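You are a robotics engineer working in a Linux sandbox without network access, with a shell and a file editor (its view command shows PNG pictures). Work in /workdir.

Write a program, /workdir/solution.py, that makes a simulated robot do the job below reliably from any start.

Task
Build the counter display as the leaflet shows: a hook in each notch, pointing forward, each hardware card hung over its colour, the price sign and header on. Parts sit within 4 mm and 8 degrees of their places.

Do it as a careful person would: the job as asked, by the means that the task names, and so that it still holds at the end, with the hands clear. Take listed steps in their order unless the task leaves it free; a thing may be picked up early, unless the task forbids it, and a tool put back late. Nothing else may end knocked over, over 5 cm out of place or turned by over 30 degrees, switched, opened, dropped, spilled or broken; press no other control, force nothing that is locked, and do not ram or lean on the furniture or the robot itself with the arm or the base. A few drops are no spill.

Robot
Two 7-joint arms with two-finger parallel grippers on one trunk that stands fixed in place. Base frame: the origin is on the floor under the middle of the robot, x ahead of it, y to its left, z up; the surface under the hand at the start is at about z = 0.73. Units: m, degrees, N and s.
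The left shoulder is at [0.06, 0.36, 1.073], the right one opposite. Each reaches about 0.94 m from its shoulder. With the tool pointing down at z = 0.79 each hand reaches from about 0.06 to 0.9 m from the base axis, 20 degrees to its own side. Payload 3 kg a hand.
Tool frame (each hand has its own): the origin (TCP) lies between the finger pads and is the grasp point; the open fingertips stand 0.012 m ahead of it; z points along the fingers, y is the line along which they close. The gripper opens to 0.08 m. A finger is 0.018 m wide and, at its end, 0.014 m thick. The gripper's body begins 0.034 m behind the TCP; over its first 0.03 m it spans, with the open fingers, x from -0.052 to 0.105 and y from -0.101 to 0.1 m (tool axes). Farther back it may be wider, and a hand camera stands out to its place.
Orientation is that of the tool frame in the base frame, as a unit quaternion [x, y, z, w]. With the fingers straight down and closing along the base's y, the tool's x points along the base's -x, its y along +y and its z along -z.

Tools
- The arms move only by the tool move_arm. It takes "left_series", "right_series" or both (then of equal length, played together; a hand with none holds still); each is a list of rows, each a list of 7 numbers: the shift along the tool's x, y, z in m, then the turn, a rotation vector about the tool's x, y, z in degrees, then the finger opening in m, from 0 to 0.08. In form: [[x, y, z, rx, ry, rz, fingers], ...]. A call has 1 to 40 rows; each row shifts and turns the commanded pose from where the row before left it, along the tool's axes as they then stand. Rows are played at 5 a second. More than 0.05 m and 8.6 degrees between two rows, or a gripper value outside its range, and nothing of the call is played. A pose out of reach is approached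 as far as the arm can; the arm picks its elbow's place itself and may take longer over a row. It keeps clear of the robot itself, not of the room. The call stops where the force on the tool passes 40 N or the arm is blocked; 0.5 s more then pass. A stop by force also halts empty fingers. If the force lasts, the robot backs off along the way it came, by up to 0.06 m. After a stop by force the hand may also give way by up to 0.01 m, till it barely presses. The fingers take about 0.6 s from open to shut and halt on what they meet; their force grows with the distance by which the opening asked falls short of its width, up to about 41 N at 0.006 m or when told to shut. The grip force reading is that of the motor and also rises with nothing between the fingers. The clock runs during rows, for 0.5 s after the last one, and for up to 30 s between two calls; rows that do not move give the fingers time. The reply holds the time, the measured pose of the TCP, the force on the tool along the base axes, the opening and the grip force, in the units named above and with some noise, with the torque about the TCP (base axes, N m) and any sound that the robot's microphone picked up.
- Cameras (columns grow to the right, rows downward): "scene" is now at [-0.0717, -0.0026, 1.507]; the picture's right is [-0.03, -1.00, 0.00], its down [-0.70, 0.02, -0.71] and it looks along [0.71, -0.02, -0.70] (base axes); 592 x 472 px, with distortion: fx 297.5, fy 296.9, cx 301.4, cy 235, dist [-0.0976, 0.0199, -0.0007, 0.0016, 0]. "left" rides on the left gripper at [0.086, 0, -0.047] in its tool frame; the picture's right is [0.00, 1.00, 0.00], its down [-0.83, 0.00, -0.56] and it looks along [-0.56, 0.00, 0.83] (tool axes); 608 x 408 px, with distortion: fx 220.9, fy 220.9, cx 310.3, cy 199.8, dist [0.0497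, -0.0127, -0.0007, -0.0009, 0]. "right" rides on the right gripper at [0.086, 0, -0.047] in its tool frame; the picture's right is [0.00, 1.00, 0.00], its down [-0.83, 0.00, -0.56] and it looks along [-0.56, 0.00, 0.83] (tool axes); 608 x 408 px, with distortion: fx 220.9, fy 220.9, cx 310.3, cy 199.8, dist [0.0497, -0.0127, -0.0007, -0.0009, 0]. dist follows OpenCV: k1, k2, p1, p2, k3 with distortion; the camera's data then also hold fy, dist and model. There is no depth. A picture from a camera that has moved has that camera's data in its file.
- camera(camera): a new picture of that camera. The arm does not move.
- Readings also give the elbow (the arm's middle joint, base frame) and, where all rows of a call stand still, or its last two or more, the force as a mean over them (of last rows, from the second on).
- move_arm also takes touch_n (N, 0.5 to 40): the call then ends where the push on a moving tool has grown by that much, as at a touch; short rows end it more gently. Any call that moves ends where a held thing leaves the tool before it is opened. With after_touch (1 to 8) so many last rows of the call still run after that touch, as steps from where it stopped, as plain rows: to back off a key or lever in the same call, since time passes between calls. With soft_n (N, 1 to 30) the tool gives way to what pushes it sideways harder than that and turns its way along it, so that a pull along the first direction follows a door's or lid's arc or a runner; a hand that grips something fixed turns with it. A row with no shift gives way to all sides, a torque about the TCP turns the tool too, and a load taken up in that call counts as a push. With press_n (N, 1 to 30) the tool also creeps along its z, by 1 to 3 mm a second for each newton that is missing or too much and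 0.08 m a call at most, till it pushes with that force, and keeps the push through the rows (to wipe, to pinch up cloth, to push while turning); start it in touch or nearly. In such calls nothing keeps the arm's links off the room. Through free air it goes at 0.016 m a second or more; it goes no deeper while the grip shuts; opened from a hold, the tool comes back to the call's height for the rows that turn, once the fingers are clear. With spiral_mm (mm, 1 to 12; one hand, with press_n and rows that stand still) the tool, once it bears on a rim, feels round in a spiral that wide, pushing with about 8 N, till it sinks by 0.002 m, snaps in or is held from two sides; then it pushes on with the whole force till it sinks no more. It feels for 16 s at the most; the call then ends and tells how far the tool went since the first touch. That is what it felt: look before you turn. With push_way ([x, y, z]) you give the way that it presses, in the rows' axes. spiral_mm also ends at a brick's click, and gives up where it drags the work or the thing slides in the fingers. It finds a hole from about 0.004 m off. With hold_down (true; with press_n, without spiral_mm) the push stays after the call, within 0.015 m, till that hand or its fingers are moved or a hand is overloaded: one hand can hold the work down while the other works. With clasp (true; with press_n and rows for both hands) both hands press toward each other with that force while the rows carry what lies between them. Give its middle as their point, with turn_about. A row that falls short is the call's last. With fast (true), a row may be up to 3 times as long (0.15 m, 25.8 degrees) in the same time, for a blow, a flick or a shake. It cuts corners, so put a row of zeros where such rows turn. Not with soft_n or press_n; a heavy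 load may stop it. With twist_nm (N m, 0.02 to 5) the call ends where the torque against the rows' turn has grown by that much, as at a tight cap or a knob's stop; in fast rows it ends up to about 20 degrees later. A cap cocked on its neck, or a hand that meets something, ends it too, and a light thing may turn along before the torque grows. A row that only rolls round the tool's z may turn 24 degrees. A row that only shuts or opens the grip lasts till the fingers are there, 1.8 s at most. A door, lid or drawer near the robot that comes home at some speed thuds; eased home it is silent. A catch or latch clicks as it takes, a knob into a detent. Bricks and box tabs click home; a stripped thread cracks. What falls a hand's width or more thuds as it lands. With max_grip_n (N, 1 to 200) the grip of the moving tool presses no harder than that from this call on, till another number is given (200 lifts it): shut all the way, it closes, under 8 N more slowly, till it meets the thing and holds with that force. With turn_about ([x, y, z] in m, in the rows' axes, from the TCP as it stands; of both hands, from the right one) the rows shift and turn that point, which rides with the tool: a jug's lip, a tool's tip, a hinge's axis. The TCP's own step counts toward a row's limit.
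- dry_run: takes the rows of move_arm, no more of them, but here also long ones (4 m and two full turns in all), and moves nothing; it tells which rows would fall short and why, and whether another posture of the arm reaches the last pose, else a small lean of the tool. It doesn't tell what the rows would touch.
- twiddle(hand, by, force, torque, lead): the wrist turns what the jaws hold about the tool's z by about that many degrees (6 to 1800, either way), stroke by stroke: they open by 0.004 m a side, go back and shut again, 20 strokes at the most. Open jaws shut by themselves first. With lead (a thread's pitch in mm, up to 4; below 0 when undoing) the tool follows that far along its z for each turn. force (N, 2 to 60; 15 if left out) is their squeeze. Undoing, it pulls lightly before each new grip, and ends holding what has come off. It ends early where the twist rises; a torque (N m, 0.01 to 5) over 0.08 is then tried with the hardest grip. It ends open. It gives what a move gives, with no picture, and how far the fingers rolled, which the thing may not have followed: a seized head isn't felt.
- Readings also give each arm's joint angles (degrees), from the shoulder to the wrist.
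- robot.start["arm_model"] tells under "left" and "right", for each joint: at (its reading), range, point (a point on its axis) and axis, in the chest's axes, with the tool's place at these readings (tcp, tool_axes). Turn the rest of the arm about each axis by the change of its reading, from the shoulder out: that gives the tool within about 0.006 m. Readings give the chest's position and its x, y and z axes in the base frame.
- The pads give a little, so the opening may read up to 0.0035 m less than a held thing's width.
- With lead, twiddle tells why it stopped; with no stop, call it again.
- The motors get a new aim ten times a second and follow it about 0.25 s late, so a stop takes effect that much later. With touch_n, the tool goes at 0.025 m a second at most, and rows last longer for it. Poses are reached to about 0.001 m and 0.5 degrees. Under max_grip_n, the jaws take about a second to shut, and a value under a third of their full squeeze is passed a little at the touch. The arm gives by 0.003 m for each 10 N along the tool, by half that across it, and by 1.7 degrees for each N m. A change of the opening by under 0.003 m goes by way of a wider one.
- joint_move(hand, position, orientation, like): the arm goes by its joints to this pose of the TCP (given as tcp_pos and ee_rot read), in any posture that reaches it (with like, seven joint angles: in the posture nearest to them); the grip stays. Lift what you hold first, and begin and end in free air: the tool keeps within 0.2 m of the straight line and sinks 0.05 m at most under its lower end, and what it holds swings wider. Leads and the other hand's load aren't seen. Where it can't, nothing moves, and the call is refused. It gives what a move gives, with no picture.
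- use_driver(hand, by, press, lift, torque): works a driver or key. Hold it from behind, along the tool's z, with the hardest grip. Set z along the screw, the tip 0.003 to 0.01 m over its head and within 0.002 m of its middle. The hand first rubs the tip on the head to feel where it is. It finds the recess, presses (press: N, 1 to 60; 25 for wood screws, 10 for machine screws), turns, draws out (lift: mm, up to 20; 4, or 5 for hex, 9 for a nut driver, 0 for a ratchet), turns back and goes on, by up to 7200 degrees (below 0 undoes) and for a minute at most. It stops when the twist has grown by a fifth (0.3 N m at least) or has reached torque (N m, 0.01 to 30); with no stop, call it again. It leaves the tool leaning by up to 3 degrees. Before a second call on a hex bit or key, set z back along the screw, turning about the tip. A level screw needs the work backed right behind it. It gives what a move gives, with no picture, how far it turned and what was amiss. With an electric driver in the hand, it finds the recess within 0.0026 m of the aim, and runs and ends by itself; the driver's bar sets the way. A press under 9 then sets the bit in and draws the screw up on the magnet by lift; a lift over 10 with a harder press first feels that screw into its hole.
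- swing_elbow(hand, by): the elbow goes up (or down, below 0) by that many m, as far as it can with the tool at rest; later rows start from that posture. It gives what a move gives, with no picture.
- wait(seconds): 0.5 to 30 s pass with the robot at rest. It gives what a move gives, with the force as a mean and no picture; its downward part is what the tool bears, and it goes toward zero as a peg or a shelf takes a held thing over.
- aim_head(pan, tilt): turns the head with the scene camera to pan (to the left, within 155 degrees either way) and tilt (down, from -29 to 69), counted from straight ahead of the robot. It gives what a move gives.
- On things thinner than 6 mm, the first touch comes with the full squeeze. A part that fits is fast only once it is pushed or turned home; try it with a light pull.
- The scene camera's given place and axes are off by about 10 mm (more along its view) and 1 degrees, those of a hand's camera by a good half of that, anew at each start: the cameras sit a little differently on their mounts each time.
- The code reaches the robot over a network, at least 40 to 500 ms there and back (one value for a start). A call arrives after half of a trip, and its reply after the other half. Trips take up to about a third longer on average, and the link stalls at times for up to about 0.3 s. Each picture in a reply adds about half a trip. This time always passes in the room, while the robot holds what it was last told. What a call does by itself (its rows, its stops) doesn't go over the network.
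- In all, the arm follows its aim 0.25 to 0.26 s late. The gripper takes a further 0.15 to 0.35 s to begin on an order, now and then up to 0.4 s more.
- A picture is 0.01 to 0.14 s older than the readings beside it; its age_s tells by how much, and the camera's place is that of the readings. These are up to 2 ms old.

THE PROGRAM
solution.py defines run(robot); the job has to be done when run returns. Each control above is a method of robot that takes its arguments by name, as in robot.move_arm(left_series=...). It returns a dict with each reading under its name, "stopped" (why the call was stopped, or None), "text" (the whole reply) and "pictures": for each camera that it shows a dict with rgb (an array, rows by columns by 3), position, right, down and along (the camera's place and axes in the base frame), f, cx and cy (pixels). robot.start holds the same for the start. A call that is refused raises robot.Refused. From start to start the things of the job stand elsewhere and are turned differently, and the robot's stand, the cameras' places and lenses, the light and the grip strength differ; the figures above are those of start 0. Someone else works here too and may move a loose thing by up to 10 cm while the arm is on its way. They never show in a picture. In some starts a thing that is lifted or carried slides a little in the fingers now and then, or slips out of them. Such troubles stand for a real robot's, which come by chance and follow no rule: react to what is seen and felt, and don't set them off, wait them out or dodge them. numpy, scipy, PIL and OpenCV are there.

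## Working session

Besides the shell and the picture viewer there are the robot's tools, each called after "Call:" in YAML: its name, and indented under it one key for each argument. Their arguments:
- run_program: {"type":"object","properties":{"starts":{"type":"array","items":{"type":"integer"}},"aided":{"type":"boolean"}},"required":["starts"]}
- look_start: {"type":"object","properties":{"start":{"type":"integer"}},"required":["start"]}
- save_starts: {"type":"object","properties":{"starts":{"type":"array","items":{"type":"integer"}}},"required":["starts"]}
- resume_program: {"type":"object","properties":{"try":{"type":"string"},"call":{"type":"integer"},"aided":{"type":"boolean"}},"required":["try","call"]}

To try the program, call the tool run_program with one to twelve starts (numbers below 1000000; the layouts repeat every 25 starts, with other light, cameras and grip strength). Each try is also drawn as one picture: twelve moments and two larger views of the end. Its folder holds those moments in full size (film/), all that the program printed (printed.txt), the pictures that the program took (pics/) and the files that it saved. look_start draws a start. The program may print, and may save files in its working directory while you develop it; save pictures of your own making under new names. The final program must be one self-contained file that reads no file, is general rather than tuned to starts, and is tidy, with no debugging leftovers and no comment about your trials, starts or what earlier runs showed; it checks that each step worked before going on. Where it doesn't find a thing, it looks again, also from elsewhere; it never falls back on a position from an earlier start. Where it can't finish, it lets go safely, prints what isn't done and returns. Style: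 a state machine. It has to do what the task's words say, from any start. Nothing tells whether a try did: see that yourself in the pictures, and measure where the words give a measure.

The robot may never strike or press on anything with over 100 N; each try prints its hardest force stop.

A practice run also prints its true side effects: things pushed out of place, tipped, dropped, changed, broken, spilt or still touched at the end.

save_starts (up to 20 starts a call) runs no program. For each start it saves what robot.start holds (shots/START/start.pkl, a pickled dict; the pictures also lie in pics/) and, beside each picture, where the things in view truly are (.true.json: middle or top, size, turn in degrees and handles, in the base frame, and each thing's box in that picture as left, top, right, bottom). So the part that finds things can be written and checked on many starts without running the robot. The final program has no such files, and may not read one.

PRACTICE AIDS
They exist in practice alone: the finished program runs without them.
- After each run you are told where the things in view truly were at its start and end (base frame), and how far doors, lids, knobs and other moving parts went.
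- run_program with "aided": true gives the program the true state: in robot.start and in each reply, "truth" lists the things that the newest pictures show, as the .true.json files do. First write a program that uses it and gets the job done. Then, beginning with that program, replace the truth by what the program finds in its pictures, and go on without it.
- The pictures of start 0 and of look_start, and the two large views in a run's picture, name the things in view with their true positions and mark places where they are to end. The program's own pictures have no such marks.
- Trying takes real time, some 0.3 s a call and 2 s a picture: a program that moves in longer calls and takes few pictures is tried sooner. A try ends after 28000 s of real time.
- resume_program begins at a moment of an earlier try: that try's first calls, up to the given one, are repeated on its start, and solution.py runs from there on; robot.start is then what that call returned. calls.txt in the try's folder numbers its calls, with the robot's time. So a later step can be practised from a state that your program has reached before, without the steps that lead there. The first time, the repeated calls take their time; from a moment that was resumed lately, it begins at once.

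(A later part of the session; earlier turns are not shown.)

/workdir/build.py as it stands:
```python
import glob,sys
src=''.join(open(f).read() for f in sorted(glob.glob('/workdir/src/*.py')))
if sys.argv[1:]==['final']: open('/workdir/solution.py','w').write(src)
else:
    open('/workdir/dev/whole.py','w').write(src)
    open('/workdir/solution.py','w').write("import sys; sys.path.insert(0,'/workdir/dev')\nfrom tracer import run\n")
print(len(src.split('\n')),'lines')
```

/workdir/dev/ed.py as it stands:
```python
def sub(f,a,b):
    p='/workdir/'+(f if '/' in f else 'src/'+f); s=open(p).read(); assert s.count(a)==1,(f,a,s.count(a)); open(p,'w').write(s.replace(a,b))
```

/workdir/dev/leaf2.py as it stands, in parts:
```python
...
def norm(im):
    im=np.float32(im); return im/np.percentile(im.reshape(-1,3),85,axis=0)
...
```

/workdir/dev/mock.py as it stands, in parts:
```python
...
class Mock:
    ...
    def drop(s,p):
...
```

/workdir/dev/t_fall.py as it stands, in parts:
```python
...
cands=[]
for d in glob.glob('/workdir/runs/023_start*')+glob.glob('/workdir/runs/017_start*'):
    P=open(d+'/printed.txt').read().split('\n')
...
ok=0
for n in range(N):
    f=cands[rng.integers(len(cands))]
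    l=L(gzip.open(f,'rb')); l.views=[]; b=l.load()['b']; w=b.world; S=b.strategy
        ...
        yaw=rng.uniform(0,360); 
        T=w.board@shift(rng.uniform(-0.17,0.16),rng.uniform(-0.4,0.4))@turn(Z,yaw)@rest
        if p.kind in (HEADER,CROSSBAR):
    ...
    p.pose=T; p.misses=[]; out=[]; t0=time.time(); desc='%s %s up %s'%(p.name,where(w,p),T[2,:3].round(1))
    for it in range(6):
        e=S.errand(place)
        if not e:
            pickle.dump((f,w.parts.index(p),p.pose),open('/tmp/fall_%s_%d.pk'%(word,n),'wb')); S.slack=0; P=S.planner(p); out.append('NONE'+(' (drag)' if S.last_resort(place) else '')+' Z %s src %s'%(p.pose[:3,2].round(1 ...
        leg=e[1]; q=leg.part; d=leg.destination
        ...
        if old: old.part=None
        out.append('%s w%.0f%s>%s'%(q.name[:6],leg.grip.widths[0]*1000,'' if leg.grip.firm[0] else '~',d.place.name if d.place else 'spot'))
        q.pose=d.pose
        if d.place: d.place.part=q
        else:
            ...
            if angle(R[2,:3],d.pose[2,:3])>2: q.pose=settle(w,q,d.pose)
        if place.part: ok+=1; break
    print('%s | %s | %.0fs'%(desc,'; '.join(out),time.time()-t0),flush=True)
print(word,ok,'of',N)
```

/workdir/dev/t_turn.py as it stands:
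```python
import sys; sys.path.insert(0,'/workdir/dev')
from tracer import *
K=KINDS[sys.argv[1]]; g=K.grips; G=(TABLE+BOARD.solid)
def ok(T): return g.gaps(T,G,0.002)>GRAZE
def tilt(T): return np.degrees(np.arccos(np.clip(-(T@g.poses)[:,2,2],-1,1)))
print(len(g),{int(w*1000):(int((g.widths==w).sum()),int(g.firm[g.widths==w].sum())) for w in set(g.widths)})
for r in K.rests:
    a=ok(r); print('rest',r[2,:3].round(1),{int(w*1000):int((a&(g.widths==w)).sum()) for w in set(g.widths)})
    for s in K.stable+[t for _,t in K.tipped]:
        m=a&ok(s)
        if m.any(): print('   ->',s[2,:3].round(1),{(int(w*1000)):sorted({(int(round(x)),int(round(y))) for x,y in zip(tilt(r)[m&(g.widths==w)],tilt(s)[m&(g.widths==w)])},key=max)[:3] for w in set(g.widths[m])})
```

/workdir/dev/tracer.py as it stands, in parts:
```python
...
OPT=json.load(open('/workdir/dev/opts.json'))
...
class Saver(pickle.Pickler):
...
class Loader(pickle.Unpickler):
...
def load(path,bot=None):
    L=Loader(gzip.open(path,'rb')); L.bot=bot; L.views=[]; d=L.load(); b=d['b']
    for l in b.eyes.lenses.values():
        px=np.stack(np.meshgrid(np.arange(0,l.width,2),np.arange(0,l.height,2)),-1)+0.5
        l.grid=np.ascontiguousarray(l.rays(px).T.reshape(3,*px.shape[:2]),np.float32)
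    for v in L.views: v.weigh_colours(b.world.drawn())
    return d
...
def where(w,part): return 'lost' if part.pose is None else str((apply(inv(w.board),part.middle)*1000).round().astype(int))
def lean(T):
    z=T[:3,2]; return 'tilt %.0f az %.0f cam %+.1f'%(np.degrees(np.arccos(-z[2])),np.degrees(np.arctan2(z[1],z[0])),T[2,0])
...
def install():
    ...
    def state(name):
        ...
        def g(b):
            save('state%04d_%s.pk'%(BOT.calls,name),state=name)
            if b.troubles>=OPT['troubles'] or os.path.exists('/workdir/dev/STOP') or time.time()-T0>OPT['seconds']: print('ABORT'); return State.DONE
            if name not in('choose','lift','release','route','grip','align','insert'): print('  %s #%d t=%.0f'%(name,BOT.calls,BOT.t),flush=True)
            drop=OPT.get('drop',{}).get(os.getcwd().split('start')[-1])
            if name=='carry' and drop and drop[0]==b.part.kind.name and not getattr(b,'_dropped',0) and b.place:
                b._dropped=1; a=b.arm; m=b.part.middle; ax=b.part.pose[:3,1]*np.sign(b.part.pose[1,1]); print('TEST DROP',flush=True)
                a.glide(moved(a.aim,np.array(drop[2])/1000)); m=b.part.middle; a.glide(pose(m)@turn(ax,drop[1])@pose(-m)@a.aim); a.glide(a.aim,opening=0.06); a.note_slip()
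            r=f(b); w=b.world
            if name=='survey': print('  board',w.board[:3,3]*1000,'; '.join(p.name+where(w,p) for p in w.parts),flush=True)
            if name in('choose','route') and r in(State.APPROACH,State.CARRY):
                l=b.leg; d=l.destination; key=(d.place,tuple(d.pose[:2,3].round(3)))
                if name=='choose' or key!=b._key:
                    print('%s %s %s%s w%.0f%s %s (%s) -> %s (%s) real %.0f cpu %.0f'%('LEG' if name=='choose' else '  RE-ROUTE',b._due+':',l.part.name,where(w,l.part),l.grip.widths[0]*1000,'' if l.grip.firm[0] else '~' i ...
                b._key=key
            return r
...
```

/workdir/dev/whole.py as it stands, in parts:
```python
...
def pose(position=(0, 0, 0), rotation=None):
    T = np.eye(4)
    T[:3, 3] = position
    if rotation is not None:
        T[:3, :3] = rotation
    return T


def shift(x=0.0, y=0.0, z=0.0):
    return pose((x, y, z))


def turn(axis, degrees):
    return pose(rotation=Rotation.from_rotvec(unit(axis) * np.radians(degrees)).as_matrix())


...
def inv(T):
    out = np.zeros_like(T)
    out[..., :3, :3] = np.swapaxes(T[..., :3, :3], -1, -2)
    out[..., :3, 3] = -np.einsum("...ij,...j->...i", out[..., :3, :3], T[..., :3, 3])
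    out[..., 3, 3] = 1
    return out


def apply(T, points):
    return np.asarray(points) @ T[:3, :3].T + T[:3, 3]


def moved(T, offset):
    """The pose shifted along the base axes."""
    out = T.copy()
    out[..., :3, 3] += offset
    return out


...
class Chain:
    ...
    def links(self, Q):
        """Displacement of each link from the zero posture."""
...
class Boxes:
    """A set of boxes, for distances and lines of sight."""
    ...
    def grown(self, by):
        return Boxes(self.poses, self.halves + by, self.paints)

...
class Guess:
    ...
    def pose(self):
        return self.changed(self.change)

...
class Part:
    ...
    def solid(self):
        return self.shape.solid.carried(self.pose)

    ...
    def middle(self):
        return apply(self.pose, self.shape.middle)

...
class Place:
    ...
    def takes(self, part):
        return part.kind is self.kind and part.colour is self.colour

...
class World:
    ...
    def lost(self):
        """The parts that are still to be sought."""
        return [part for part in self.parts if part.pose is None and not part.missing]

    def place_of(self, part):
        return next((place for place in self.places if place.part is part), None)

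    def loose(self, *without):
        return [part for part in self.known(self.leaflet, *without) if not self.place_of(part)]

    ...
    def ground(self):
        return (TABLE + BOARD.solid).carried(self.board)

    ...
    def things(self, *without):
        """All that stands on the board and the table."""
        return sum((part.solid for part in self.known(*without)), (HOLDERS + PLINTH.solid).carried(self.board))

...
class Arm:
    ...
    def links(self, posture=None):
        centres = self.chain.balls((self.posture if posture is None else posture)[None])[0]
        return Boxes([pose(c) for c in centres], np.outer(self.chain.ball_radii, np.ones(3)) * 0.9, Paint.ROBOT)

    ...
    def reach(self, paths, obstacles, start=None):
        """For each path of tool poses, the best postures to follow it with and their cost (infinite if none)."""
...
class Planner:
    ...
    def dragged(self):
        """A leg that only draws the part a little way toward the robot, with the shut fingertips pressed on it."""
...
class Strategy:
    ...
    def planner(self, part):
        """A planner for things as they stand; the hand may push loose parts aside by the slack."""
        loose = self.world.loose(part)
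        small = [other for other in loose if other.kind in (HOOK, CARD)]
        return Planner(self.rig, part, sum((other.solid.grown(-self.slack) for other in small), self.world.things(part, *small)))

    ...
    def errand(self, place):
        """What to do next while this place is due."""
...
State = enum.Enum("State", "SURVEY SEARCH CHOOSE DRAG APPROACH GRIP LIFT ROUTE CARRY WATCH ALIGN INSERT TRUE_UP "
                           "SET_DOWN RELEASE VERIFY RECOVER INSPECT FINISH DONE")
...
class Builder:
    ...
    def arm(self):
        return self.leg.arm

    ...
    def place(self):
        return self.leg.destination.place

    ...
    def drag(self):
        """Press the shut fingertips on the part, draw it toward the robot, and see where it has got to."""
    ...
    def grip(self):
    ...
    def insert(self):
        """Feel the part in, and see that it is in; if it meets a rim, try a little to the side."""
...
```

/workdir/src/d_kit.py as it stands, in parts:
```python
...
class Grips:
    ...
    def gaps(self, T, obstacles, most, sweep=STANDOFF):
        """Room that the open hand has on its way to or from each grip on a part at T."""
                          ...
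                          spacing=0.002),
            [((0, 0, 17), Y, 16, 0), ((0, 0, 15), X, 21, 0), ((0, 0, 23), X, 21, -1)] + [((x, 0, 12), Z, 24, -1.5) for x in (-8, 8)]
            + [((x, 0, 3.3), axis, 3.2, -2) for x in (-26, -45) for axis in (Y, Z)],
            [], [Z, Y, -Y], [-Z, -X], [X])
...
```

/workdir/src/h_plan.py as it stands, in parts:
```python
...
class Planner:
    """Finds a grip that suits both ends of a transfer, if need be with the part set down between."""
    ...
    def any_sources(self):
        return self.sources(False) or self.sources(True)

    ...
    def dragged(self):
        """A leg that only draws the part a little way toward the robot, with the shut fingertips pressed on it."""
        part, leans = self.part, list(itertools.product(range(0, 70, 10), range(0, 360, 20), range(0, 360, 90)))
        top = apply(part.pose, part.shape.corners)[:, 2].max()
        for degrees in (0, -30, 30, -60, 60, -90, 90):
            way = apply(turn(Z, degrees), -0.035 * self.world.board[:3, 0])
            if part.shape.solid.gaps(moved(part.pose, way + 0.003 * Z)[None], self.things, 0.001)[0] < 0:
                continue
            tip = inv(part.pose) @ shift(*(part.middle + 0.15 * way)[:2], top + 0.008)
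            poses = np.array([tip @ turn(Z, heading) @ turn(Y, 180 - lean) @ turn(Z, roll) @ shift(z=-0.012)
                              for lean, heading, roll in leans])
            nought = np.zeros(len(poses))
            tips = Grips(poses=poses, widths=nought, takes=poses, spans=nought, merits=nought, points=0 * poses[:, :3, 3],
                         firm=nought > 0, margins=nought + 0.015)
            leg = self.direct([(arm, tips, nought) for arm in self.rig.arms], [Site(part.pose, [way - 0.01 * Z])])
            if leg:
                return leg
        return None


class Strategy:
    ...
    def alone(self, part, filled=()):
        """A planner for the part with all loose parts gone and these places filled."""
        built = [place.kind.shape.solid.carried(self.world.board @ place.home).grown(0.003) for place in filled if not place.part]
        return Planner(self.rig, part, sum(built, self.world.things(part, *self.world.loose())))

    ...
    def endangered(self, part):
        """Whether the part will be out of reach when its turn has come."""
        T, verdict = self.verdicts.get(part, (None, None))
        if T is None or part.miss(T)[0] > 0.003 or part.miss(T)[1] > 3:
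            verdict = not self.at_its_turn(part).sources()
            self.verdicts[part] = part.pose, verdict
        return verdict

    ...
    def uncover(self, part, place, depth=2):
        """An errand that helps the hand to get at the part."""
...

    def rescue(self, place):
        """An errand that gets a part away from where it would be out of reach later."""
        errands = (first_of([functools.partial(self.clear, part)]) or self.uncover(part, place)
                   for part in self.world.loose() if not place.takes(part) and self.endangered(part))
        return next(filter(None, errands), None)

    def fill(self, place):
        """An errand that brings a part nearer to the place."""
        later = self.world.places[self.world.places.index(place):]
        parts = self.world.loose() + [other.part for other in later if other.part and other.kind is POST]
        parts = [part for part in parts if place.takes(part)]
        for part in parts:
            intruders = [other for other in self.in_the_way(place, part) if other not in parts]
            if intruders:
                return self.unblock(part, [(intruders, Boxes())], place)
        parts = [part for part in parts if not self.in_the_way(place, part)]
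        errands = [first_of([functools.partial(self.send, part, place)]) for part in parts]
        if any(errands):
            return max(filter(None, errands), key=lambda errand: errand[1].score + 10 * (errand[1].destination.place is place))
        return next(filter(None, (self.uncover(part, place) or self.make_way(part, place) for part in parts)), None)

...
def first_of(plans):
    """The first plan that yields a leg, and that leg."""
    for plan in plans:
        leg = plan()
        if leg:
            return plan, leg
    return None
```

```bash
cd /workdir/dev && python - <<'E'
from ed import sub
sub('d_kit.py','''[((0, 0, 17), Y, 16, 0), ((0, 0, 15), X, 21, 0), ((0, 0, 23), X, 21, -1)] + [((x, 0, 12), Z, 24, -1.5) for x in (-8, 8)]
''','''[((0, 0, 17), Y, 16, 0), ((0, 0, 15), X, 21, 0)] + [((0, y, 17), X, 21, -1) for y in (-4, 4)]
            + [((x, 0, 12), Z, 24, -1.5) for x in (-8, 8)]
''')
E
cd .. && python build.py && python dev/t_turn.py hook | tail -22;  python dev/t_state.py runs/024_start125/state0648_choose.pk 4
```

```text
2823 lines
   -> [0.  1.  0.3] {21: [(30, 42), (45, 27)]}
rest [0. 1. 0.] {16: 0, 24: 176, 3: 110, 21: 263}
   -> [0. 1. 0.] {21: [(0, 0), (15, 15), (30, 30)], 3: [(0, 0), (15, 15), (30, 30)], 24: [(0, 0), (15, 15), (30, 30)]}
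   -> [0.  0.3 1. ] {21: [(45, 27)]}
   -> [ 0.   1.  -0.3] {21: [(15, 3), (0, 18), (30, 12)], 3: [(0, 18), (15, 23), (30, 35)], 24: [(0, 18), (15, 23), (30, 35)]}
   -> [0.  1.  0.3] {21: [(15, 3), (0, 18), (30, 12)], 3: [(0, 18), (15, 23), (30, 35)], 24: [(0, 18), (15, 23), (30, 35)]}
rest [ 0. -1.  0.] {16: 0, 24: 176, 3: 110, 21: 263}
   -> [ 0. -1.  0.] {21: [(0, 0), (15, 15), (30, 30)], 3: [(0, 0), (15, 15), (30, 30)], 24: [(0, 0), (15, 15), (30, 30)]}
   -> [ 0.  -1.   0.3] {21: [(15, 3), (0, 18), (30, 12)], 3: [(0, 18), (15, 23), (30, 35)], 24: [(0, 18), (15, 23), (30, 35)]}
   -> [ 0.  -1.  -0.3] {21: [(15, 3), (0, 18), (30, 12)], 3: [(0, 18), (15, 23), (30, 35)], 24: [(0, 18), (15, 23), (30, 35)]}
   -> [ 0.  -0.3  1. ] {21: [(45, 27)]}
rest [ 0.  0. -1.] {16: 93, 24: 0, 3: 288, 21: 10}
   -> [ 0.  -1.  -0.3] {21: [(45, 27)]}
   -> [ 0.   1.  -0.3] {21: [(45, 27)]}
rest [-1.  0.  0.] {16: 22, 24: 24, 3: 662, 21: 0}
   -> [ 0. -1.  0.] {3: [(75, 15)]}
   -> [0. 0. 1.] {3: [(75, 15)]}
   -> [0. 1. 0.] {3: [(75, 15)]}
   -> [ 0.  -1.   0.3] {3: [(75, 23)]}
   -> [ 0.  -1.  -0.3] {3: [(75, 23)]}
   -> [ 0.   1.  -0.3] {3: [(75, 23)]}
   -> [0.  1.  0.3] {3: [(75, 23)]}
hook[  5 149  12] up [-0.  0. -1.] w21~ left (tilt 45 az -94 cam +0.7) -> [-120  350    8] [ 0.  1. -0.] 1s
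hook[-120  350    8] up [ 0.  1. -0.] w21 left (tilt 45 az -180 cam +0.7) -> hook over red [0. 0. 1.] 0s
red card[-134 -175    8] up [ 1. -0.  0.] w46 right (tilt 15 az 90 cam -0.3) -> red card [0. 0. 1.] 0s
yellow card[ -58 -363    7] up [ 1. -0. -0.] w31 right (tilt 15 az -95 cam -0.3) -> yellow card [0. 0. 1.] 0s
```

```bash
cd /workdir && sed -i "s/shift(rng.uniform(-0.17,0.16),rng.uniform(-0.4,0.4))/shift(rng.uniform(-0.17,0.16),rng.uniform(-0.4,0.4)*rng.choice([0.5,1]))/; s#glob.glob('/workdir/runs/023_start\*')#glob.glob('/workdir/runs/024_start*')+&#" dev/t_fall.py && (timeout 420 python dev/t_fall.py hook 40 1 > /tmp/f1.txt 2>&1 &) ; timeout 420 python dev/t_fall.py hook 40 2 > /tmp/f2.txt 2>&1; sleep 3; cut -c1-200 /tmp/f1.txt /tmp/f2.txt
```

```text
hook [-122  179    8] up [-0. -1. -0.] | hook w21>spot; hook w21>hook over red | 1s
hook [-35  20  40] up [-1. -0.  0.] | hook w16>spot; hook w21>hook over green | 15s
hook [  8 -68  28] up [-0. -0.  1.] | hook w16~>spot; hook w21>hook over red | 2s
hook [-126  -39   12] up [0. 0. 1.] | hook w21>hook over yellow | 1s
hook [ 78 -88  24] up [-0.  1. -0.] | hook w16>spot; hook w21>hook over blue | 3s
hook [69 33 28] up [-0. -0.  1.] | hook w21>hook over green | 3s
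hook [150   6   8] up [-0.  1. -0.] | NONE Z [ 0.8 -0.5 -0. ] src [] | 3s
hook [ 32 334   8] up [-0. -1. -0.] | hook w21>spot; hook w21>hook over red | 2s
hook [ -19 -175   21] up [-0.2 -0.   1. ] | hook w21>hook over blue | 1s
hook [-84 272  12] up [ 0.  0. -1.] | hook w16>spot; hook w21>hook over green | 30s
hook [  78 -282   16] up [ 0. -1. -0.] | hook w21>spot; hook w21>hook over yellow | 2s
hook [-107  242   12] up [-0. -0.  1.] | hook w21>hook over green | 3s
hook [112 289  12] up [-0.  0.  1.] | hook w21>spot; hook w21>hook over blue | 5s
hook [-168   58    8] up [0.  1.  0.1] | hook w16>spot; hook w21>hook over green | 17s
hook [ -77 -228   12] up [-0.  0. -1.] | hook w16>spot; hook w21>hook over yellow | 11s
hook [  24 -380   14] up [ 0.1  1.  -0. ] | hook w21>spot; hook w21>hook over red | 1s
hook [  84 -231   20] up [-0. -0. -1.] | hook w21>hook over green | 7s
hook [-116  -50   12] up [-0.1  1.   0. ] | hook w16>spot; hook w21>hook over green | 6s
hook [-111  -84   13] up [0.3 1.  0. ] | hook w21>spot; hook w21>hook over blue | 4s
hook [-142   57   39] up [-0.8 -0.  -0.6] | hook w16>spot; hook w21>hook over blue | 23s
hook [ 46 -55  24] up [0. 1. 0.] | hook w21>spot; hook w21>hook over blue | 5s
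hook [-57  35   9] up [-0.  1.  0.] | hook w21>spot; hook w21>hook over green | 6s
hook [-90 -97  12] up [-0.  0.  1.] | hook w16>hook over green | 2s
hook [-67  31  10] up [ 0.2 -1.   0. ] | hook w16>spot; hook w21>hook over blue | 4s
hook [ 91 207  40] up [-1. -0.  0.] | hook w16>spot; hook w21>hook over blue | 3s
hook [  -5 -338   19] up [-0.  1.  0.] | hook w21>spot; hook w16>hook over red | 1s
hook [84 21 28] up [ 0. -0. -1.] | hook w21>hook over green | 3s
hook [-73 278  12] up [0. 0. 1.] | hook w16>hook over red | 0s
hook [-108  -86   12] up [-0. -0.  1.] | hook w21>hook over green | 2s
hook [151 101  19] up [0.2 0.1 1. ] | NONE Z [ 0.2 -0.   1. ] src [] | 9s
hook [-68 -84  12] up [ 0.  0. -1.] | hook w21>hook over green | 13s
hook [-44   3  40] up [-1.  0. -0.] | hook w16>hook over blue | 13s
hook [ 150 -172   18] up [0.3 0.  1. ] | hook w3~>spot; hook w21>hook over yellow | 2s
hook [ 129 -193   40] up [-1. -0. -0.] | hook w21>spot; hook w21>hook over green | 5s
hook [-81 140  26] up [-0.5  0.9  0. ] | hook w21~>spot; hook w21>hook over yellow | 6s
hook [-50 209   8] up [0. 1. 0.] | hook w21>spot; hook w21>hook over blue | 11s
hook [-47 -18  12] up [0. 0. 1.] | hook w16~>spot; hook w21>hook over red | 3s
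hook [-42 117   8] up [0. 1. 0.] | hook w16>spot; hook w21>hook over green | 17s
hook [72 41 28] up [-0.  0. -1.] | hook w16>spot; hook w21>hook over blue | 14s
hook [-145  370    8] up [ 0.  1. -0.] | hook w21>spot; hook w21>hook over red | 1s
hook 38 of 40
hook [-108 -356   12] up [ 0.  0. -1.] | hook w16>spot; hook w21>hook over yellow | 2s
hook [-120  -54    8] up [0. 1. 0.] | hook w16>hook over blue | 6s
hook [ 39 374  12] up [ 0. -0. -1.] | hook w21~>spot; hook w16>spot; hook w21>spot; hook w21>hook over blue | 29s
hook [-56   4   8] up [-0.  1. -0.] | hook w21>spot; hook w21>hook over blue | 19s
hook [-65 170  40] up [-1. -0.  0.] | hook w21~>spot; hook w21~>spot; hook w21>hook over yellow | 16s
hook [-136 -238   22] up [-0. -1.  0.] | hook w21>spot; hook w21>hook over red | 1s
hook [ 26 145  24] up [ 0.  -1.   0.1] | hook w16>spot; hook w21>hook over blue | 3s
hook [104  -2  24] up [ 0. -1. -0.] | NONE Z [ 0.7 -0.8 -0. ] src [] | 12s
hook [   3 -114   14] up [-0. -0. -1.] | hook w21>hook over green | 9s
hook [-20 159  16] up [-0.2 -1.  -0. ] | hook w16>spot; hook w21>hook over blue | 4s
hook [151  37  40] up [-1.  0. -0.] | hook w16>spot; hook w21>hook over green | 5s
hook [-113 -128   20] up [-0. -0. -1.] | hook w21>spot; hook w21>hook over blue | 9s
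hook [-163  133   12] up [-0. -0. -1.] | hook w21~>spot; hook w21>hook over yellow | 2s
hook [20 94 24] up [ 0. -1. -0.] | hook w16>spot; hook w21>hook over blue | 4s
hook [-88 150  35] up [-0.7 -0.7 -0. ] | hook w16>spot; hook w21>hook over green | 8s
hook [136 114  12] up [0. 0. 1.] | hook w21>hook over green | 3s
hook [-167  262   12] up [0. 0. 1.] | hook w21>hook over red | 0s
hook [-23 -73  40] up [-1. -0.  0.] | hook w16>spot; hook w21>hook over yellow | 7s
hook [-49  19  12] up [0. 0. 1.] | hook w21>hook over green | 4s
hook [-26 -79  41] up [-1.  -0.   0.1] | hook w16>spot; hook w21>hook over blue | 16s
hook [130 185  29] up [-0.1 -0.  -1. ] | hook w16>spot; hook w21>spot; hook w21>hook over red | 12s
hook [  84 -174   13] up [-0.  0. -1.] | hook w16>spot; hook w21>hook over green | 7s
hook [ 50 323  23] up [-0.3  0.   1. ] | hook w21>hook over yellow | 1s
hook [153  92  12] up [-0.2  1.  -0. ] | hook w21>spot; hook w21>hook over green | 4s
hook [ 35 -91  28] up [-0.  0.  1.] | hook w21>spot; hook w21>hook over blue | 8s
hook [ 10 234  18] up [-0.  -1.  -0.1] | hook w16>spot; hook w21>hook over green | 3s
hook [ 30 374   8] up [-0. -1. -0.] | hook w21>spot; hook w21>hook over red | 1s
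hook [  65 -246   11] up [-0.1  1.   0. ] | hook w21~>spot; hook w21>hook over yellow | 7s
hook [-135 -198   28] up [ 0.3 -1.  -0.1] | hook w21>hook over red | 0s
hook [-85 -28  40] up [-1. -0. -0.] | hook w16>spot; hook w21>hook over blue | 48s
hook [149 355  40] up [-1. -0.  0.] | hook w16>spot; hook w21>hook over blue | 8s
hook [  60 -330   11] up [-0.1 -1.   0. ] | hook w16>hook over blue | 2s
hook [37 77 24] up [ 0. -1. -0.] | hook w16>hook over green | 4s
hook [-41  28  12] up [-0. -0. -1.] | hook w16~>spot; hook w21~>spot; hook w21>hook over red | 7s
hook [ 74 378  40] up [-1.  0.  0.] | hook w3~>spot; hook w21>hook over yellow | 2s
hook [-73  60   8] up [ 0.  1. -0.] | hook w21>hook over green | 3s
hook [ 73 306  29] up [-0.  -1.   0.1] | hook w16>spot; hook w21>hook over green | 4s
hook [104 185   8] up [-0.  1. -0.] | hook w21>spot; hook w21>hook over red | 1s
hook [ 70 327  34] up [0.  0.1 1. ] | hook w21>spot; hook w21>hook over green | 5s
hook [-145  196    8] up [-0.  1. -0.] | hook w21>hook over green | 3s
hook 39 of 40
```

```bash
cd /workdir && python - <<'E'
s=open('dev/t_fall.py').read()
s=s.replace("    for it in range(6):\n        e=S.errand(place)","    for it in range(14):\n        place=next(p for p in w.places if not p.part); e=S.errand(place)")
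s=s.replace("if place.part: ok+=1; break","if w.place_of(p): ok+=1; break")
s=s.replace("out.append('%s w%.0f%s>%s'%(q.name[:6],","out.append('%s w%.0f%s>%s'%('*' if q is p else q.name[:6],")
s=s.replace("d.place.name if d.place else 'spot'","'place' if d.place else 'spot'")
open('dev/t_fall.py','w').write(s)
E
(timeout 500 python dev/t_fall.py hook 40 1 > /tmp/f1.txt 2>&1 &) ; timeout 500 python dev/t_fall.py hook 40 2 > /tmp/f2.txt 2>&1; sleep 3; cat /tmp/f1.txt /tmp/f2.txt | grep -v "place | [0-9]*s$" | cut -c1-250; wc -l /tmp/f[12].txt
```

```text
hook [ 78 -88  24] up [-0.  1. -0.] | hook w16>spot; hook w21>place; hook w21>spot; hook w21>place; NONE Z [ 1.   0.1 -0. ] src [] | 20s
hook [69 33 28] up [-0. -0.  1.] | hook w21>place; hook w16>place; hook w21>place; NONE Z [0. 0. 1.] src [] | 21s
hook [150   6   8] up [-0.  1. -0.] | NONE Z [ 0.8 -0.5 -0. ] src [] | 4s
hook [-142   57   39] up [-0.8 -0.  -0.6] | hook w16>spot; hook w21>place; hook w3~>spot; hook w21>place; NONE Z [ 0.7 -0.4 -0.6] src [('left', {16: 32, 3: 89}), ('right', {16: 39, 3: 99})] | 94s
hook [-56   4   8] up [-0.  1. -0.] | hook w21>spot; hook w21>place; * w21>spot; hook w21~>spot; hook w21>spot; hook w21>place; * w21>spot; * w21>spot; * w21>spot; * w21>spot; * w21>spot; * w21>spot; * w21>spot; * w21>spot | 140s
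hook [104  -2  24] up [ 0. -1. -0.] | NONE Z [ 0.7 -0.8 -0. ] src [] | 14s
hook [151  37  40] up [-1.  0. -0.] | hook w16>spot; hook w21>place; hook w21>spot; hook w21>place; hook w21>spot; hook w21>place; NONE Z [ 0.7  0.8 -0. ] src [] | 21s
hook [136 114  12] up [0. 0. 1.] | hook w21>place; hook w16>spot; hook w21>place; hook w16>place; NONE Z [ 0. -0.  1.] src [] | 22s
  20 /tmp/f1.txt
  18 /tmp/f2.txt
  38 total
```

```bash
cd /workdir/dev && python - <<'E'
from ed import sub
sub('h_plan.py','''            return max(filter(None, errands), key=lambda errand: errand[1].score + 10 * (errand[1].destination.place is place))
''','''            return max((errand for errand in errands if errand), key=lambda errand: errand[1].score
                       + 10 * (errand[1].destination.place is place) + 30 * self.endangered(errand[1].part))
''')
s=open('t_fall.py').read()
s=s.replace("for n in range(N):\n","for n in (map(int,sys.argv[4:]) if sys.argv[4:] else range(N)):\n    rng=np.random.default_rng([seed,n])\n")
s=s.replace("print('%s | %s | %.0fs'%(desc,","print('%d %s | %s | %.0fs'%(n,desc,")
s=s.replace("        q.pose=d.pose\n","        if sys.argv[4:]: print(place.name,q.name,where(w,q),q.pose[2,:3].round(1),out[-1],leg.arm.side,lean(q.pose@leg.grip.takes[0]),'->',(apply(inv(w.board)@d.pose,q.shape.middle)*1000).round(),d.pose[2,:3].round(1),lean(d.pose@leg.grip.poses[0]),'slack',S.slack,flush=True)\n        q.pose=d.pose\n")
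s=s.replace("    print('%d %s |","    if not w.place_of(p): W_=Saver(gzip.open('/tmp/fall_%s_%d_%d.pk'%(word,seed,n),'wb',1)); b.eyes.views=[]; b.plan=b.leg=None; W_.dump(dict(b=b)); del W_\n    print('%d %s |")
s=s.replace("pickle.dump((f,w.parts.index(p),p.pose),open('/tmp/fall_%s_%d.pk'%(word,n),'wb')); ","")
open('t_fall.py','w').write(s)
E
cd ..; python build.py; (timeout 400 python dev/t_fall.py hook 40 1 > /tmp/f1.txt 2>&1 &) ; timeout 400 python dev/t_fall.py hook 40 2 > /tmp/f2.txt 2>&1; sleep 3; cat /tmp/f1.txt /tmp/f2.txt | cut -c1-250; wc -l /tmp/f[12].txt
```

```text
2824 lines
0 hook [-122  179    8] up [-0. -1. -0.] | * w21>spot; * w21>place | 2s
1 hook [  -2 -275   10] up [-0.  1. -0.] | hook w16>spot; hook w21>place; hook w16>spot; hook w21>place; hook w16>spot; hook w21>place; * w21~>spot; * w16>place | 21s
2 hook [ -31 -178    8] up [ 0. -1.  0.] | hook w16>spot; hook w21>place; hook w16>spot; hook w21>place; hook w21>spot; hook w21>place; * w21>spot; * w21>place | 19s
3 hook [-20 165  12] up [-0.  0.  1.] | * w21>place | 2s
4 hook [134   8  13] up [-0.1  1.   0. ] | hook w16>spot; hook w21>place; hook w21>spot; hook w21>place; hook w3~>spot; hook w21>place; NONE Z [-0.8 -0.6  0. ] src [] | 18s
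5 hook [117 -91  16] up [-0.2  1.  -0. ] | hook w16>spot; hook w21>place; hook w21>spot; hook w21>place; hook w16>spot; hook w21>place; NONE Z [-0.5 -0.9 -0. ] src [] | 27s
6 hook [ 96 313  34] up [-0. -0.  1.] | hook w16>place; hook w16>spot; hook w21>place; * w16>place | 8s
7 hook [  43 -125   24] up [0. 1. 0.] | * w21~>spot; * w21>place | 7s
8 hook [ 54 -51  26] up [-0. -1. -0.] | NONE Z [ 0.4  0.9 -0. ] src [] | 15s
9 hook [-48 -28  12] up [ 0.  0. -1.] | hook w16>place; hook w21>place; * w16>spot; * w21>spot; * w21>spot; * w21>place | 50s
10 hook [-59 -55  12] up [-0. -0. -1.] | hook w16>spot; hook w21>place; hook w21>spot; hook w16>place; * w16~>spot; * w21>spot; * w21>place | 56s
11 hook [ 65 115  28] up [0. 0. 1.] | hook w16>spot; hook w21>place; * w16>spot; * w21>place | 9s
12 hook [-160 -114   17] up [-0.4  0.  -0.9] | hook w16>spot; hook w21>place; hook w16>place; hook w21>place; * w16>spot; * w21~>spot; * w21~>spot; * w21>place | 88s
13 hook [-133 -367   40] up [-1. -0.  0.] | hook w16>place; hook w21>place; * w3~>spot; * w21>place | 4s
14 hook [ -3 125  22] up [ 0.  -1.   0.2] | hook w21>spot; hook w21>place; hook w16>place; hook w21>place; * w21~>spot; * w16>place | 29s
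15 hook [ 68 190  40] up [-1.  0.  0.] | hook w21>place; hook w16>place; hook w21>place; * w3~>spot; * w21>place | 7s
0 hook [-108 -356   12] up [ 0.  0. -1.] | hook w16>spot; hook w21>place; * w21~>spot; * w21>spot; * w21>place | 12s
1 hook [-102  373   40] up [-1. -0.  0.] | hook w16>spot; hook w21>place; hook w21>spot; hook w21>place; hook w21>spot; hook w21>place; * w3~>spot; * w21>place | 17s
2 hook [-44  49  40] up [-1. -0.  0.] | * w3~>spot; * w21>place | 5s
3 hook [   8 -264   19] up [ 0.  1. -0.] | hook w21>spot; hook w21>place; * w21>spot; * w21>place | 12s
4 hook [-62 179   8] up [ 0. -1. -0.] | hook w21>spot; hook w21>place; * w21>spot; * w21>place | 8s
5 hook [  0 256  40] up [-1.  0.  0.] | hook w21>spot; hook w21>place; * w3~>spot; * w21>place | 7s
6 hook [-38 333  40] up [-1.  0. -0.] | hook w16>spot; hook w21>place; * w3~>spot; * w21>spot; * w21>place | 49s
7 hook [ 129 -113   12] up [-0. -0.  1.] | hook w21>spot; hook w21>place; hook w21>spot; hook w21>place; hook w21~>spot; hook w21>spot; hook w21>place; NONE Z [ 0. -0.  1.] src [] | 55s
8 hook [-102  171   33] up [-0.6 -0.   0.8] | * w16>place | 3s
9 hook [-85 116   8] up [ 0. -1.  0.] | hook w16>place; * w21>spot; * w21>place | 6s
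10 hook [-36 161  40] up [-1. -0.  0.] | * w3~>spot; * w21>place | 6s
11 hook [ -65 -355    8] up [-0.  1. -0.] | hook w16>spot; hook w21>place; * w21>spot; * w16>place | 7s
12 hook [-17 128  40] up [-1. -0. -0.] | hook w16>spot; hook w21>place; hook w16>place; * w3~>spot; * w21>spot; * w21>place | 36s
13 hook [-9 62 40] up [-1. -0. -0.] | hook w21>place; hook w16>place; hook w16>spot; hook w21>place; * w3~>spot; * w3~>spot; * w21>place | 64s
14 hook [ 62 171  28] up [ 0. -0.  1.] | * w21>spot; * w21>place | 1s
15 hook [ 25 -69  43] up [ 0.6  0.8 -0. ] | * w21~>spot; hook w16>place; hook w21>place; * w21>spot; * w21>place | 13s
16 hook [-18 -59   8] up [0. 1. 0.] | hook w21>place; hook w16>spot; hook w21>place; * w21~>spot; * w16>place | 18s
17 hook [ 92 318  34] up [-0.  0. -1.] | * w16>spot; * w21~>spot; * w21>place | 15s
18 hook [ 84 -25  28] up [0. 0. 1.] | * w21~>spot; * w21>place | 7s
  16 /tmp/f1.txt
  19 /tmp/f2.txt
  35 total
```

```bash
cd /workdir/dev && python - <<'E'
from ed import sub
sub('h_plan.py','''            return max((errand for errand in errands if errand), key=lambda errand: errand[1].score
                       + 10 * (errand[1].destination.place is place) + 30 * self.endangered(errand[1].part))
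''','''            return max(filter(None, errands), key=lambda errand: errand[1].score + 10 * (errand[1].destination.place is place))
''')
sub('h_plan.py','''    def rescue(self, place):
        """An errand that gets a part away from where it would be out of reach later."""
        errands = (first_of([functools.partial(self.clear, part)]) or self.uncover(part, place)
                   for part in self.world.loose() if not place.takes(part) and self.endangered(part))
''','''    def take_down(self, part):
        """An errand that takes the last part off the display again, if the display shuts this one in."""
        built = [place.part for place in self.world.places if place.part and place.supports]
        if built and not self.alone(part).any_sources():
            if Planner(self.rig, part, self.world.things(*self.world.loose(), *built)).any_sources():
                return first_of([functools.partial(self.clear, built[-1], part.solid.grown(0.08))])
        return None

    def rescue(self, place):
        """An errand that gets a part away from where it would be out of reach at its turn."""
        errands = (first_of([functools.partial(self.clear, part)]) or self.uncover(part, place) or self.take_down(part)
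                   for part in self.world.loose() if self.endangered(part))
''')
E
cd ..; python build.py; (timeout 300 python dev/t_fall.py hook 40 1 4 5 8 > /tmp/f1.txt 2>&1 &) ; timeout 300 python dev/t_fall.py hook 40 2 7 > /tmp/f2.txt 2>&1; sleep 30; cat /tmp/f1.txt /tmp/f2.txt | cut -c1-250
```

```text
2831 lines
hook over green crossbar [ 86   1 179] [-0.  0.  1.] crossb w14>spot right tilt 30 az 90 cam +0.5 -> [ -60. -250.   12.] [0. 0. 1.] tilt 30 az -90 cam +0.5 slack 0.0
crossbar hook [134   8  13] [-0.1  1.   0. ] * w21~>spot right tilt 31 az 8 cam +0.5 -> [-150.  -50.   12.] [-0.  0.  1.] tilt 60 az -0 cam -0.9 slack 0.0
crossbar crossbar [ -60 -250   12] [0. 0. 1.] crossb w14>place right tilt 30 az -90 cam +0.5 -> [ 85.   1. 178.] [0. 0. 1.] tilt 30 az 90 cam +0.5 slack 0.0
hook over green hook [-51 436  12] [-0.  0.  1.] hook w16>spot left tilt 0 az 46 cam +0.0 -> [-150.  250.   12.] [ 0. -0.  1.] tilt 0 az -176 cam -0.0 slack 0.0
hook over green hook [-150  250   12] [ 0. -0.  1.] hook w21>place right tilt 15 az -0 cam -0.3 -> [  56. -101.  183.] [0. 0. 1.] tilt 15 az 90 cam -0.3 slack 0.0
hook over blue hook [-150  -50   12] [-0.  0.  1.] * w21>spot right tilt 15 az -0 cam +0.3 -> [ -60. -175.   12.] [ 0. -0.  1.] tilt 15 az 150 cam +0.3 slack 0.0
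hook over blue hook [ -60 -175   12] [ 0. -0.  1.] * w21>place right tilt 15 az -30 cam +0.3 -> [ 56. -33. 183.] [0. 0. 1.] tilt 15 az 90 cam +0.3 slack 0.0
4 hook [134   8  13] up [-0.1  1.   0. ] | crossb w14>spot; * w21~>spot; crossb w14>place; hook w16>spot; hook w21>place; * w21>spot; * w21>place | 17s
hook over green crossbar [ 85   0 179] [ 0. -0.  1.] crossb w14>spot right tilt 30 az 89 cam +0.5 -> [-150.  200.   12.] [-0.  0.  1.] tilt 30 az 90 cam +0.5 slack 0.0
crossbar hook [117 -91  16] [-0.2  1.  -0. ] * w3~>spot right tilt 23 az -27 cam +0.4 -> [-60. 175.   8.] [ 0.  1. -0.] tilt 35 az 90 cam +0.6 slack 0.0
crossbar crossbar [-150  200   12] [-0.  0.  1.] crossb w14>place right tilt 30 az 90 cam +0.5 -> [ 84.   1. 178.] [0. 0. 1.] tilt 30 az 90 cam +0.5 slack 0.0
hook over green hook [-11 401  12] [ 0. -0.  1.] hook w16>spot left tilt 0 az 133 cam +0.0 -> [-135.  225.   12.] [ 0. -0.  1.] tilt 0 az 173 cam +0.0 slack 0.0
hook over green hook [-135  225   12] [ 0. -0.  1.] hook w21>place right tilt 15 az -30 cam -0.3 -> [  55. -101.  183.] [0. 0. 1.] tilt 15 az 90 cam -0.3 slack 0.0
hook over blue hook [-60 175   8] [ 0.  1. -0.] * w21>spot left tilt 15 az 180 cam +0.3 -> [-150.   75.   12.] [0. 0. 1.] tilt 75 az -0 cam -1.0 slack 0.0
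hook over blue hook [-150   75   12] [0. 0. 1.] * w21>place right tilt 15 az 180 cam +0.3 -> [ 54. -33. 183.] [0. 0. 1.] tilt 15 az 90 cam +0.3 slack 0.0
5 hook [117 -91  16] up [-0.2  1.  -0. ] | crossb w14>spot; * w3~>spot; crossb w14>place; hook w16>spot; hook w21>place; * w21>spot; * w21>place | 21s
hook over red hook [ 56  34 178] [0.  0.1 1. ] hook w21>spot right tilt 20 az 85 cam +0.3 -> [-135.  275.   12.] [ 0. -0.  1.] tilt 15 az -30 cam +0.3 slack 0.0
hook over yellow hook [ 55 -34 179] [ 0.  -0.1  1. ] hook w21>spot right tilt 12 az 80 cam +0.2 -> [ -60. -200.   12.] [ 0. -0.  1.] tilt 15 az -60 cam +0.3 slack 0.0
hook over blue hook [ 54 -51  26] [-0. -1. -0.] * w3~>spot right tilt 35 az -8 cam -0.5 -> [-105.  375.    8.] [-0. -1. -0.] tilt 35 az 0 cam -0.6 slack 0.0
hook over blue hook [-135  275   12] [ 0. -0.  1.] hook w21>place right tilt 15 az -30 cam +0.3 -> [ 56. -34. 184.] [ 0. -0.  1.] tilt 15 az 90 cam +0.3 slack 0.0
hook over yellow hook [ -60 -200   12] [ 0. -0.  1.] hook w21>place right tilt 15 az -60 cam +0.3 -> [ 56.  34. 184.] [ 0. -0.  1.] tilt 15 az 90 cam +0.3 slack 0.0
hook over red hook [-105  375    8] [-0. -1. -0.] * w21>spot left tilt 0 az -165 cam -0.0 -> [-135.  350.    8.] [-0. -1.  0.] tilt 0 az -165 cam +0.0 slack 0.0
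hook over red hook [-135  350    8] [-0. -1.  0.] * w21>place right tilt 60 az 0 cam -0.9 -> [ 56. 102. 184.] [ 0. -0.  1.] tilt 30 az 90 cam +0.5 slack 0.0
8 hook [ 54 -51  26] up [-0. -1. -0.] | hook w21>spot; hook w21>spot; * w3~>spot; hook w21>place; hook w21>place; * w21>spot; * w21>place | 17s
hook 3 of 40
hook over green hook [110 427  12] [ 0. -0.  1.] hook w21>spot left tilt 15 az -73 cam -0.3 -> [-120.  175.   12.] [-0. -0.  1.] tilt 15 az 0 cam -0.3 slack 0.0
hook over green hook [-120  175   12] [-0. -0.  1.] hook w21>place right tilt 15 az 0 cam -0.3 -> [  56. -102.  184.] [-0. -0.  1.] tilt 15 az 90 cam -0.3 slack 0.0
hook over blue hook [161 333  12] [-0. -0.  1.] hook w21>spot left tilt 15 az 4 cam +0.3 -> [-90. 175.  12.] [-0. -0.  1.] tilt 15 az 0 cam +0.3 slack 0.0
hook over blue hook [-90 175  12] [-0. -0.  1.] hook w21>place right tilt 15 az 0 cam +0.3 -> [ 56. -34. 184.] [-0. -0.  1.] tilt 15 az 90 cam +0.3 slack 0.0
hook over yellow hook [  5 149  12] [-0.  0. -1.] hook w21~>spot left tilt 45 az -94 cam +0.7 -> [-120.  375.    8.] [ 0.  1. -0.] tilt 45 az 0 cam -0.7 slack 0.0
hook over yellow hook [-120  375    8] [ 0.  1. -0.] hook w21>spot left tilt 45 az -180 cam +0.7 -> [-120.  350.   12.] [0. 0. 1.] tilt 45 az 30 cam -0.7 slack 0.0
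hook over yellow hook [-120  350   12] [0. 0. 1.] hook w21>place left tilt 30 az 30 cam +0.5 -> [ 56.  34. 184.] [-0. -0.  1.] tilt 30 az -90 cam +0.5 slack 0.0
7 hook [ 129 -113   12] up [-0. -0.  1.] | hook w21>spot; hook w21>place; hook w21>spot; hook w21>place; hook w21~>spot; hook w21>spot; hook w21>place; NONE Z [ 0. -0.  1.] src [] | 202s
hook 0 of 40
```

```bash
cd /workdir/dev && python - <<'E'
from ed import sub
sub('h_plan.py','''        built = [place.part for place in self.world.places if place.part and place.supports]
''','''        built = [place.part for place in self.world.places if place.part]
''')
sub('h_plan.py','''        part, leans = self.part, list(itertools.product(range(0, 70, 10), range(0, 360, 20), range(0, 360, 90)))
        top = apply(part.pose, part.shape.corners)[:, 2].max()
        for degrees in (0, -30, 30, -60, 60, -90, 90):
            way = apply(turn(Z, degrees), -0.035 * self.world.board[:3, 0])
            if part.shape.solid.gaps(moved(part.pose, way + 0.003 * Z)[None], self.things, 0.001)[0] < 0:
                continue
            tip = inv(part.pose) @ shift(*(part.middle + 0.15 * way)[:2], top + 0.008)
''','''        part, leans = self.part, list(itertools.product(range(0, 65, 5), range(0, 360, 15), range(0, 360, 90)))
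        skin = apply(part.pose, part.shape.skin)
        near_end = skin[skin[:, 0].argmin()] - part.middle
        for share, degrees in itertools.product((0.15, 0.5, 0.75), (0, -30, 30, -60, 60, -90, 90)):
            way = apply(turn(Z, degrees), -0.035 * self.world.board[:3, 0])
            if part.shape.solid.gaps(moved(part.pose, way + 0.003 * Z)[None], self.things, 0.001)[0] < 0:
                continue
            tip = inv(part.pose) @ shift(*(part.middle + share * near_end)[:2], apply(part.pose, part.shape.corners)[:, 2].max() + 0.008)
''')
E
cd ..; python build.py; ls runs/024_start145/state06*; python dev/t_state.py runs/024_start145/state0707_choose.pk 5;  timeout 200 python dev/t_fall.py hook 40 2 7 | tail -3
```

```text
2832 lines
runs/024_start145/state0602_lift.pk
runs/024_start145/state0604_carry.pk
runs/024_start145/state0604_route.pk
runs/024_start145/state0613_watch.pk
runs/024_start145/state0616_align.pk
runs/024_start145/state0625_insert.pk
runs/024_start145/state0627_align.pk
runs/024_start145/state0636_insert.pk
runs/024_start145/state0640_release.pk
runs/024_start145/state0642_verify.pk
runs/024_start145/state0644_approach.pk
runs/024_start145/state0644_choose.pk
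runs/024_start145/state0649_approach.pk
runs/024_start145/state0649_choose.pk
runs/024_start145/state0656_grip.pk
runs/024_start145/state0662_lift.pk
runs/024_start145/state0664_carry.pk
runs/024_start145/state0664_route.pk
runs/024_start145/state0669_set_down.pk
runs/024_start145/state0671_release.pk
runs/024_start145/state0673_verify.pk
runs/024_start145/state0674_choose.pk
runs/024_start145/state0674_survey.pk
NONE yellow card  ['header[-14 325  33]', 'yellow card[ 268 -412   -3]', 'blue card[  45 -223    7]', 'green card[ -45 -203    8]'] 3s
hook over green hook [-30   0  12] [-0. -0.  1.] * w21>place right tilt 15 az 0 cam +0.3 -> [  56. -102.  184.] [0. 0. 1.] tilt 15 az 90 cam +0.3 slack 0.0
7 hook [ 129 -113   12] up [-0. -0.  1.] | crossb w14>spot; price  w4>spot; post w18>spot; post w18>spot; * w21>spot; post w18>place; post w18>place; price  w4>place; crossb w14>place; * w21>place | 31s
hook 1 of 40
```

```bash
cd /workdir && cat > /tmp/t.py <<'E'
import sys; sys.path.insert(0,'/workdir/dev')
from tracer import *
class L(Loader):
    def persistent_load(s,p): return None if p[0]=='view' else Loader.persistent_load(s,p)
l=L(gzip.open('runs/024_start145/state0707_choose.pk','rb')); l.views=[]; b=l.load()['b']; w=b.world; S=b.strategy
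p=[p for p in w.parts if p.name=='yellow card'][0]; a=b.rig.arms[1]; c=a.chain
print(np.degrees(c.low),np.degrees(c.high),c.shoulder*1000)
skin=apply(p.pose,p.shape.skin); ne=skin[skin[:,0].argmin()]-p.middle; print(p.middle*1000,ne*1000)
for share in (0.15,0.5,0.75,0.9):
  for dz in (0.008,-0.007):
    P=p.middle+share*ne; P[2]=0.744+dz
    T=np.array([pose(P)@turn(Z,h)@turn(Y,180-le)@turn(Z,r)@shift(z=-0.012) for le in range(0,70,5) for h in range(-30,31,5) for r in (0,90,180,270)])
    al=T[:,:3,2]; arm=T[:,:3,3]-0.207*al-c.shoulder; ah=(arm*al).sum(1); le=np.linalg.norm(arm,axis=1); st=np.hypot(ah,np.sqrt(le**2-ah**2)-0.088)
    k=st.argmin(); Q,cost=a.reach(T[:,None],Boxes()+w.ground()); print(share,dz,P*1000,st[k],lean(T[k]),np.isfinite(cost).sum())
for e in (20,25,27,30,35,40):
    Q=np.radians([[0,0,0,e,0,0,0]]); L_=c.links(Q)[0]; print(e,np.linalg.norm(apply(L_[4],c.points[5])-c.shoulder))
E
python /tmp/t.py
```

```text
[-164.  -99. -164.    6. -164.  -33. -209.] [164.  99. 164. 174. 164. 179. 119.] [  60.  -360.1 1073. ]
[ 992.8 -443.   737.7] [-48.1 -15.5   0.6]
0.15 0.008 [ 985.6 -445.3  752. ] 0.7473550764082646 tilt 50 az 0 cam -0.8 0
0.15 -0.007 [ 985.6 -445.3  737. ] 0.7523434385614302 tilt 50 az 5 cam -0.8 0
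0.5 0.008 [ 968.7 -450.7  752. ] 0.7320027204465955 tilt 50 az -15 cam -0.8 0
0.5 -0.007 [ 968.7 -450.7  737. ] 0.7370773107935564 tilt 50 az 5 cam -0.8 0
0.75 0.008 [ 956.7 -454.6  752. ] 0.7210893555393805 tilt 50 az -15 cam -0.8 0
0.75 -0.007 [ 956.7 -454.6  737. ] 0.7262251321039939 tilt 50 az 5 cam -0.8 0
0.9 0.008 [ 949.5 -456.9  752. ] 0.7145639070509173 tilt 60 az 15 cam -0.9 91
0.9 -0.007 [ 949.5 -456.9  737. ] 0.7197327084146402 tilt 55 az -25 cam -0.8 0
20 0.7181154201162996
25 0.7192695611541177
27 0.7193511357960404
30 0.7190661346529567
35 0.7175055377094343
40 0.7145908170440333
```

```bash
cd /workdir/dev && python - <<'E'
from ed import sub
sub('dev/tracer.py','''            if name=='carry' and drop and drop[0]==b.part.kind.name and not getattr(b,'_dropped',0) and b.place:
''','''            drag=OPT.get('drag',{}).get(os.getcwd().split('start')[-1])
            if name=='choose' and drag and not b.world.lost() and getattr(b,'_dragged',0)<2:
                b._dragged=getattr(b,'_dragged',0)+1
                for p in sorted((p for p in b.world.loose() if p.kind.name==drag[b._dragged-1]),key=lambda p:-p.middle[0]):
                    b.leg=b.strategy.planner(p).dragged()
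                    if b.leg: print('TEST DRAG',p.name,where(b.world,p),lean(p.pose@b.leg.grip.poses[0]),b.leg.destination.way*1000,flush=True); return State.DRAG
            if drop and name==drop[3] and drop[0]==b.part.kind.name and not getattr(b,'_dropped',0) and b.place and sum(bool(p.part) for p in b.world.places if p.kind is b.part.kind)>=drop[4]:
''')
E
cat > opts.json <<'E'
{"troubles":14,"seconds":3600,
"drag":{"170":["card","hook"],"152":["hook","card"]},
"drop":{"153":["hook",0,[70,0,0],"watch",1],"154":["hook",0,[-25,10,0],"watch",2],"155":["card",0,[0,0,0],"align",1],"156":["card",15,[10,0,0],"watch",3],"157":["hook",20,[15,0,0],"watch",3],"158":["card",0,[-10,0,0],"watch",0]}}
E
cd ..; python build.py; cd dev; timeout 280 python mock.py 10 0.03 5 | tail -5; cd ..; cp -r src /tmp/src_bak15
```

```text
2832 lines
```

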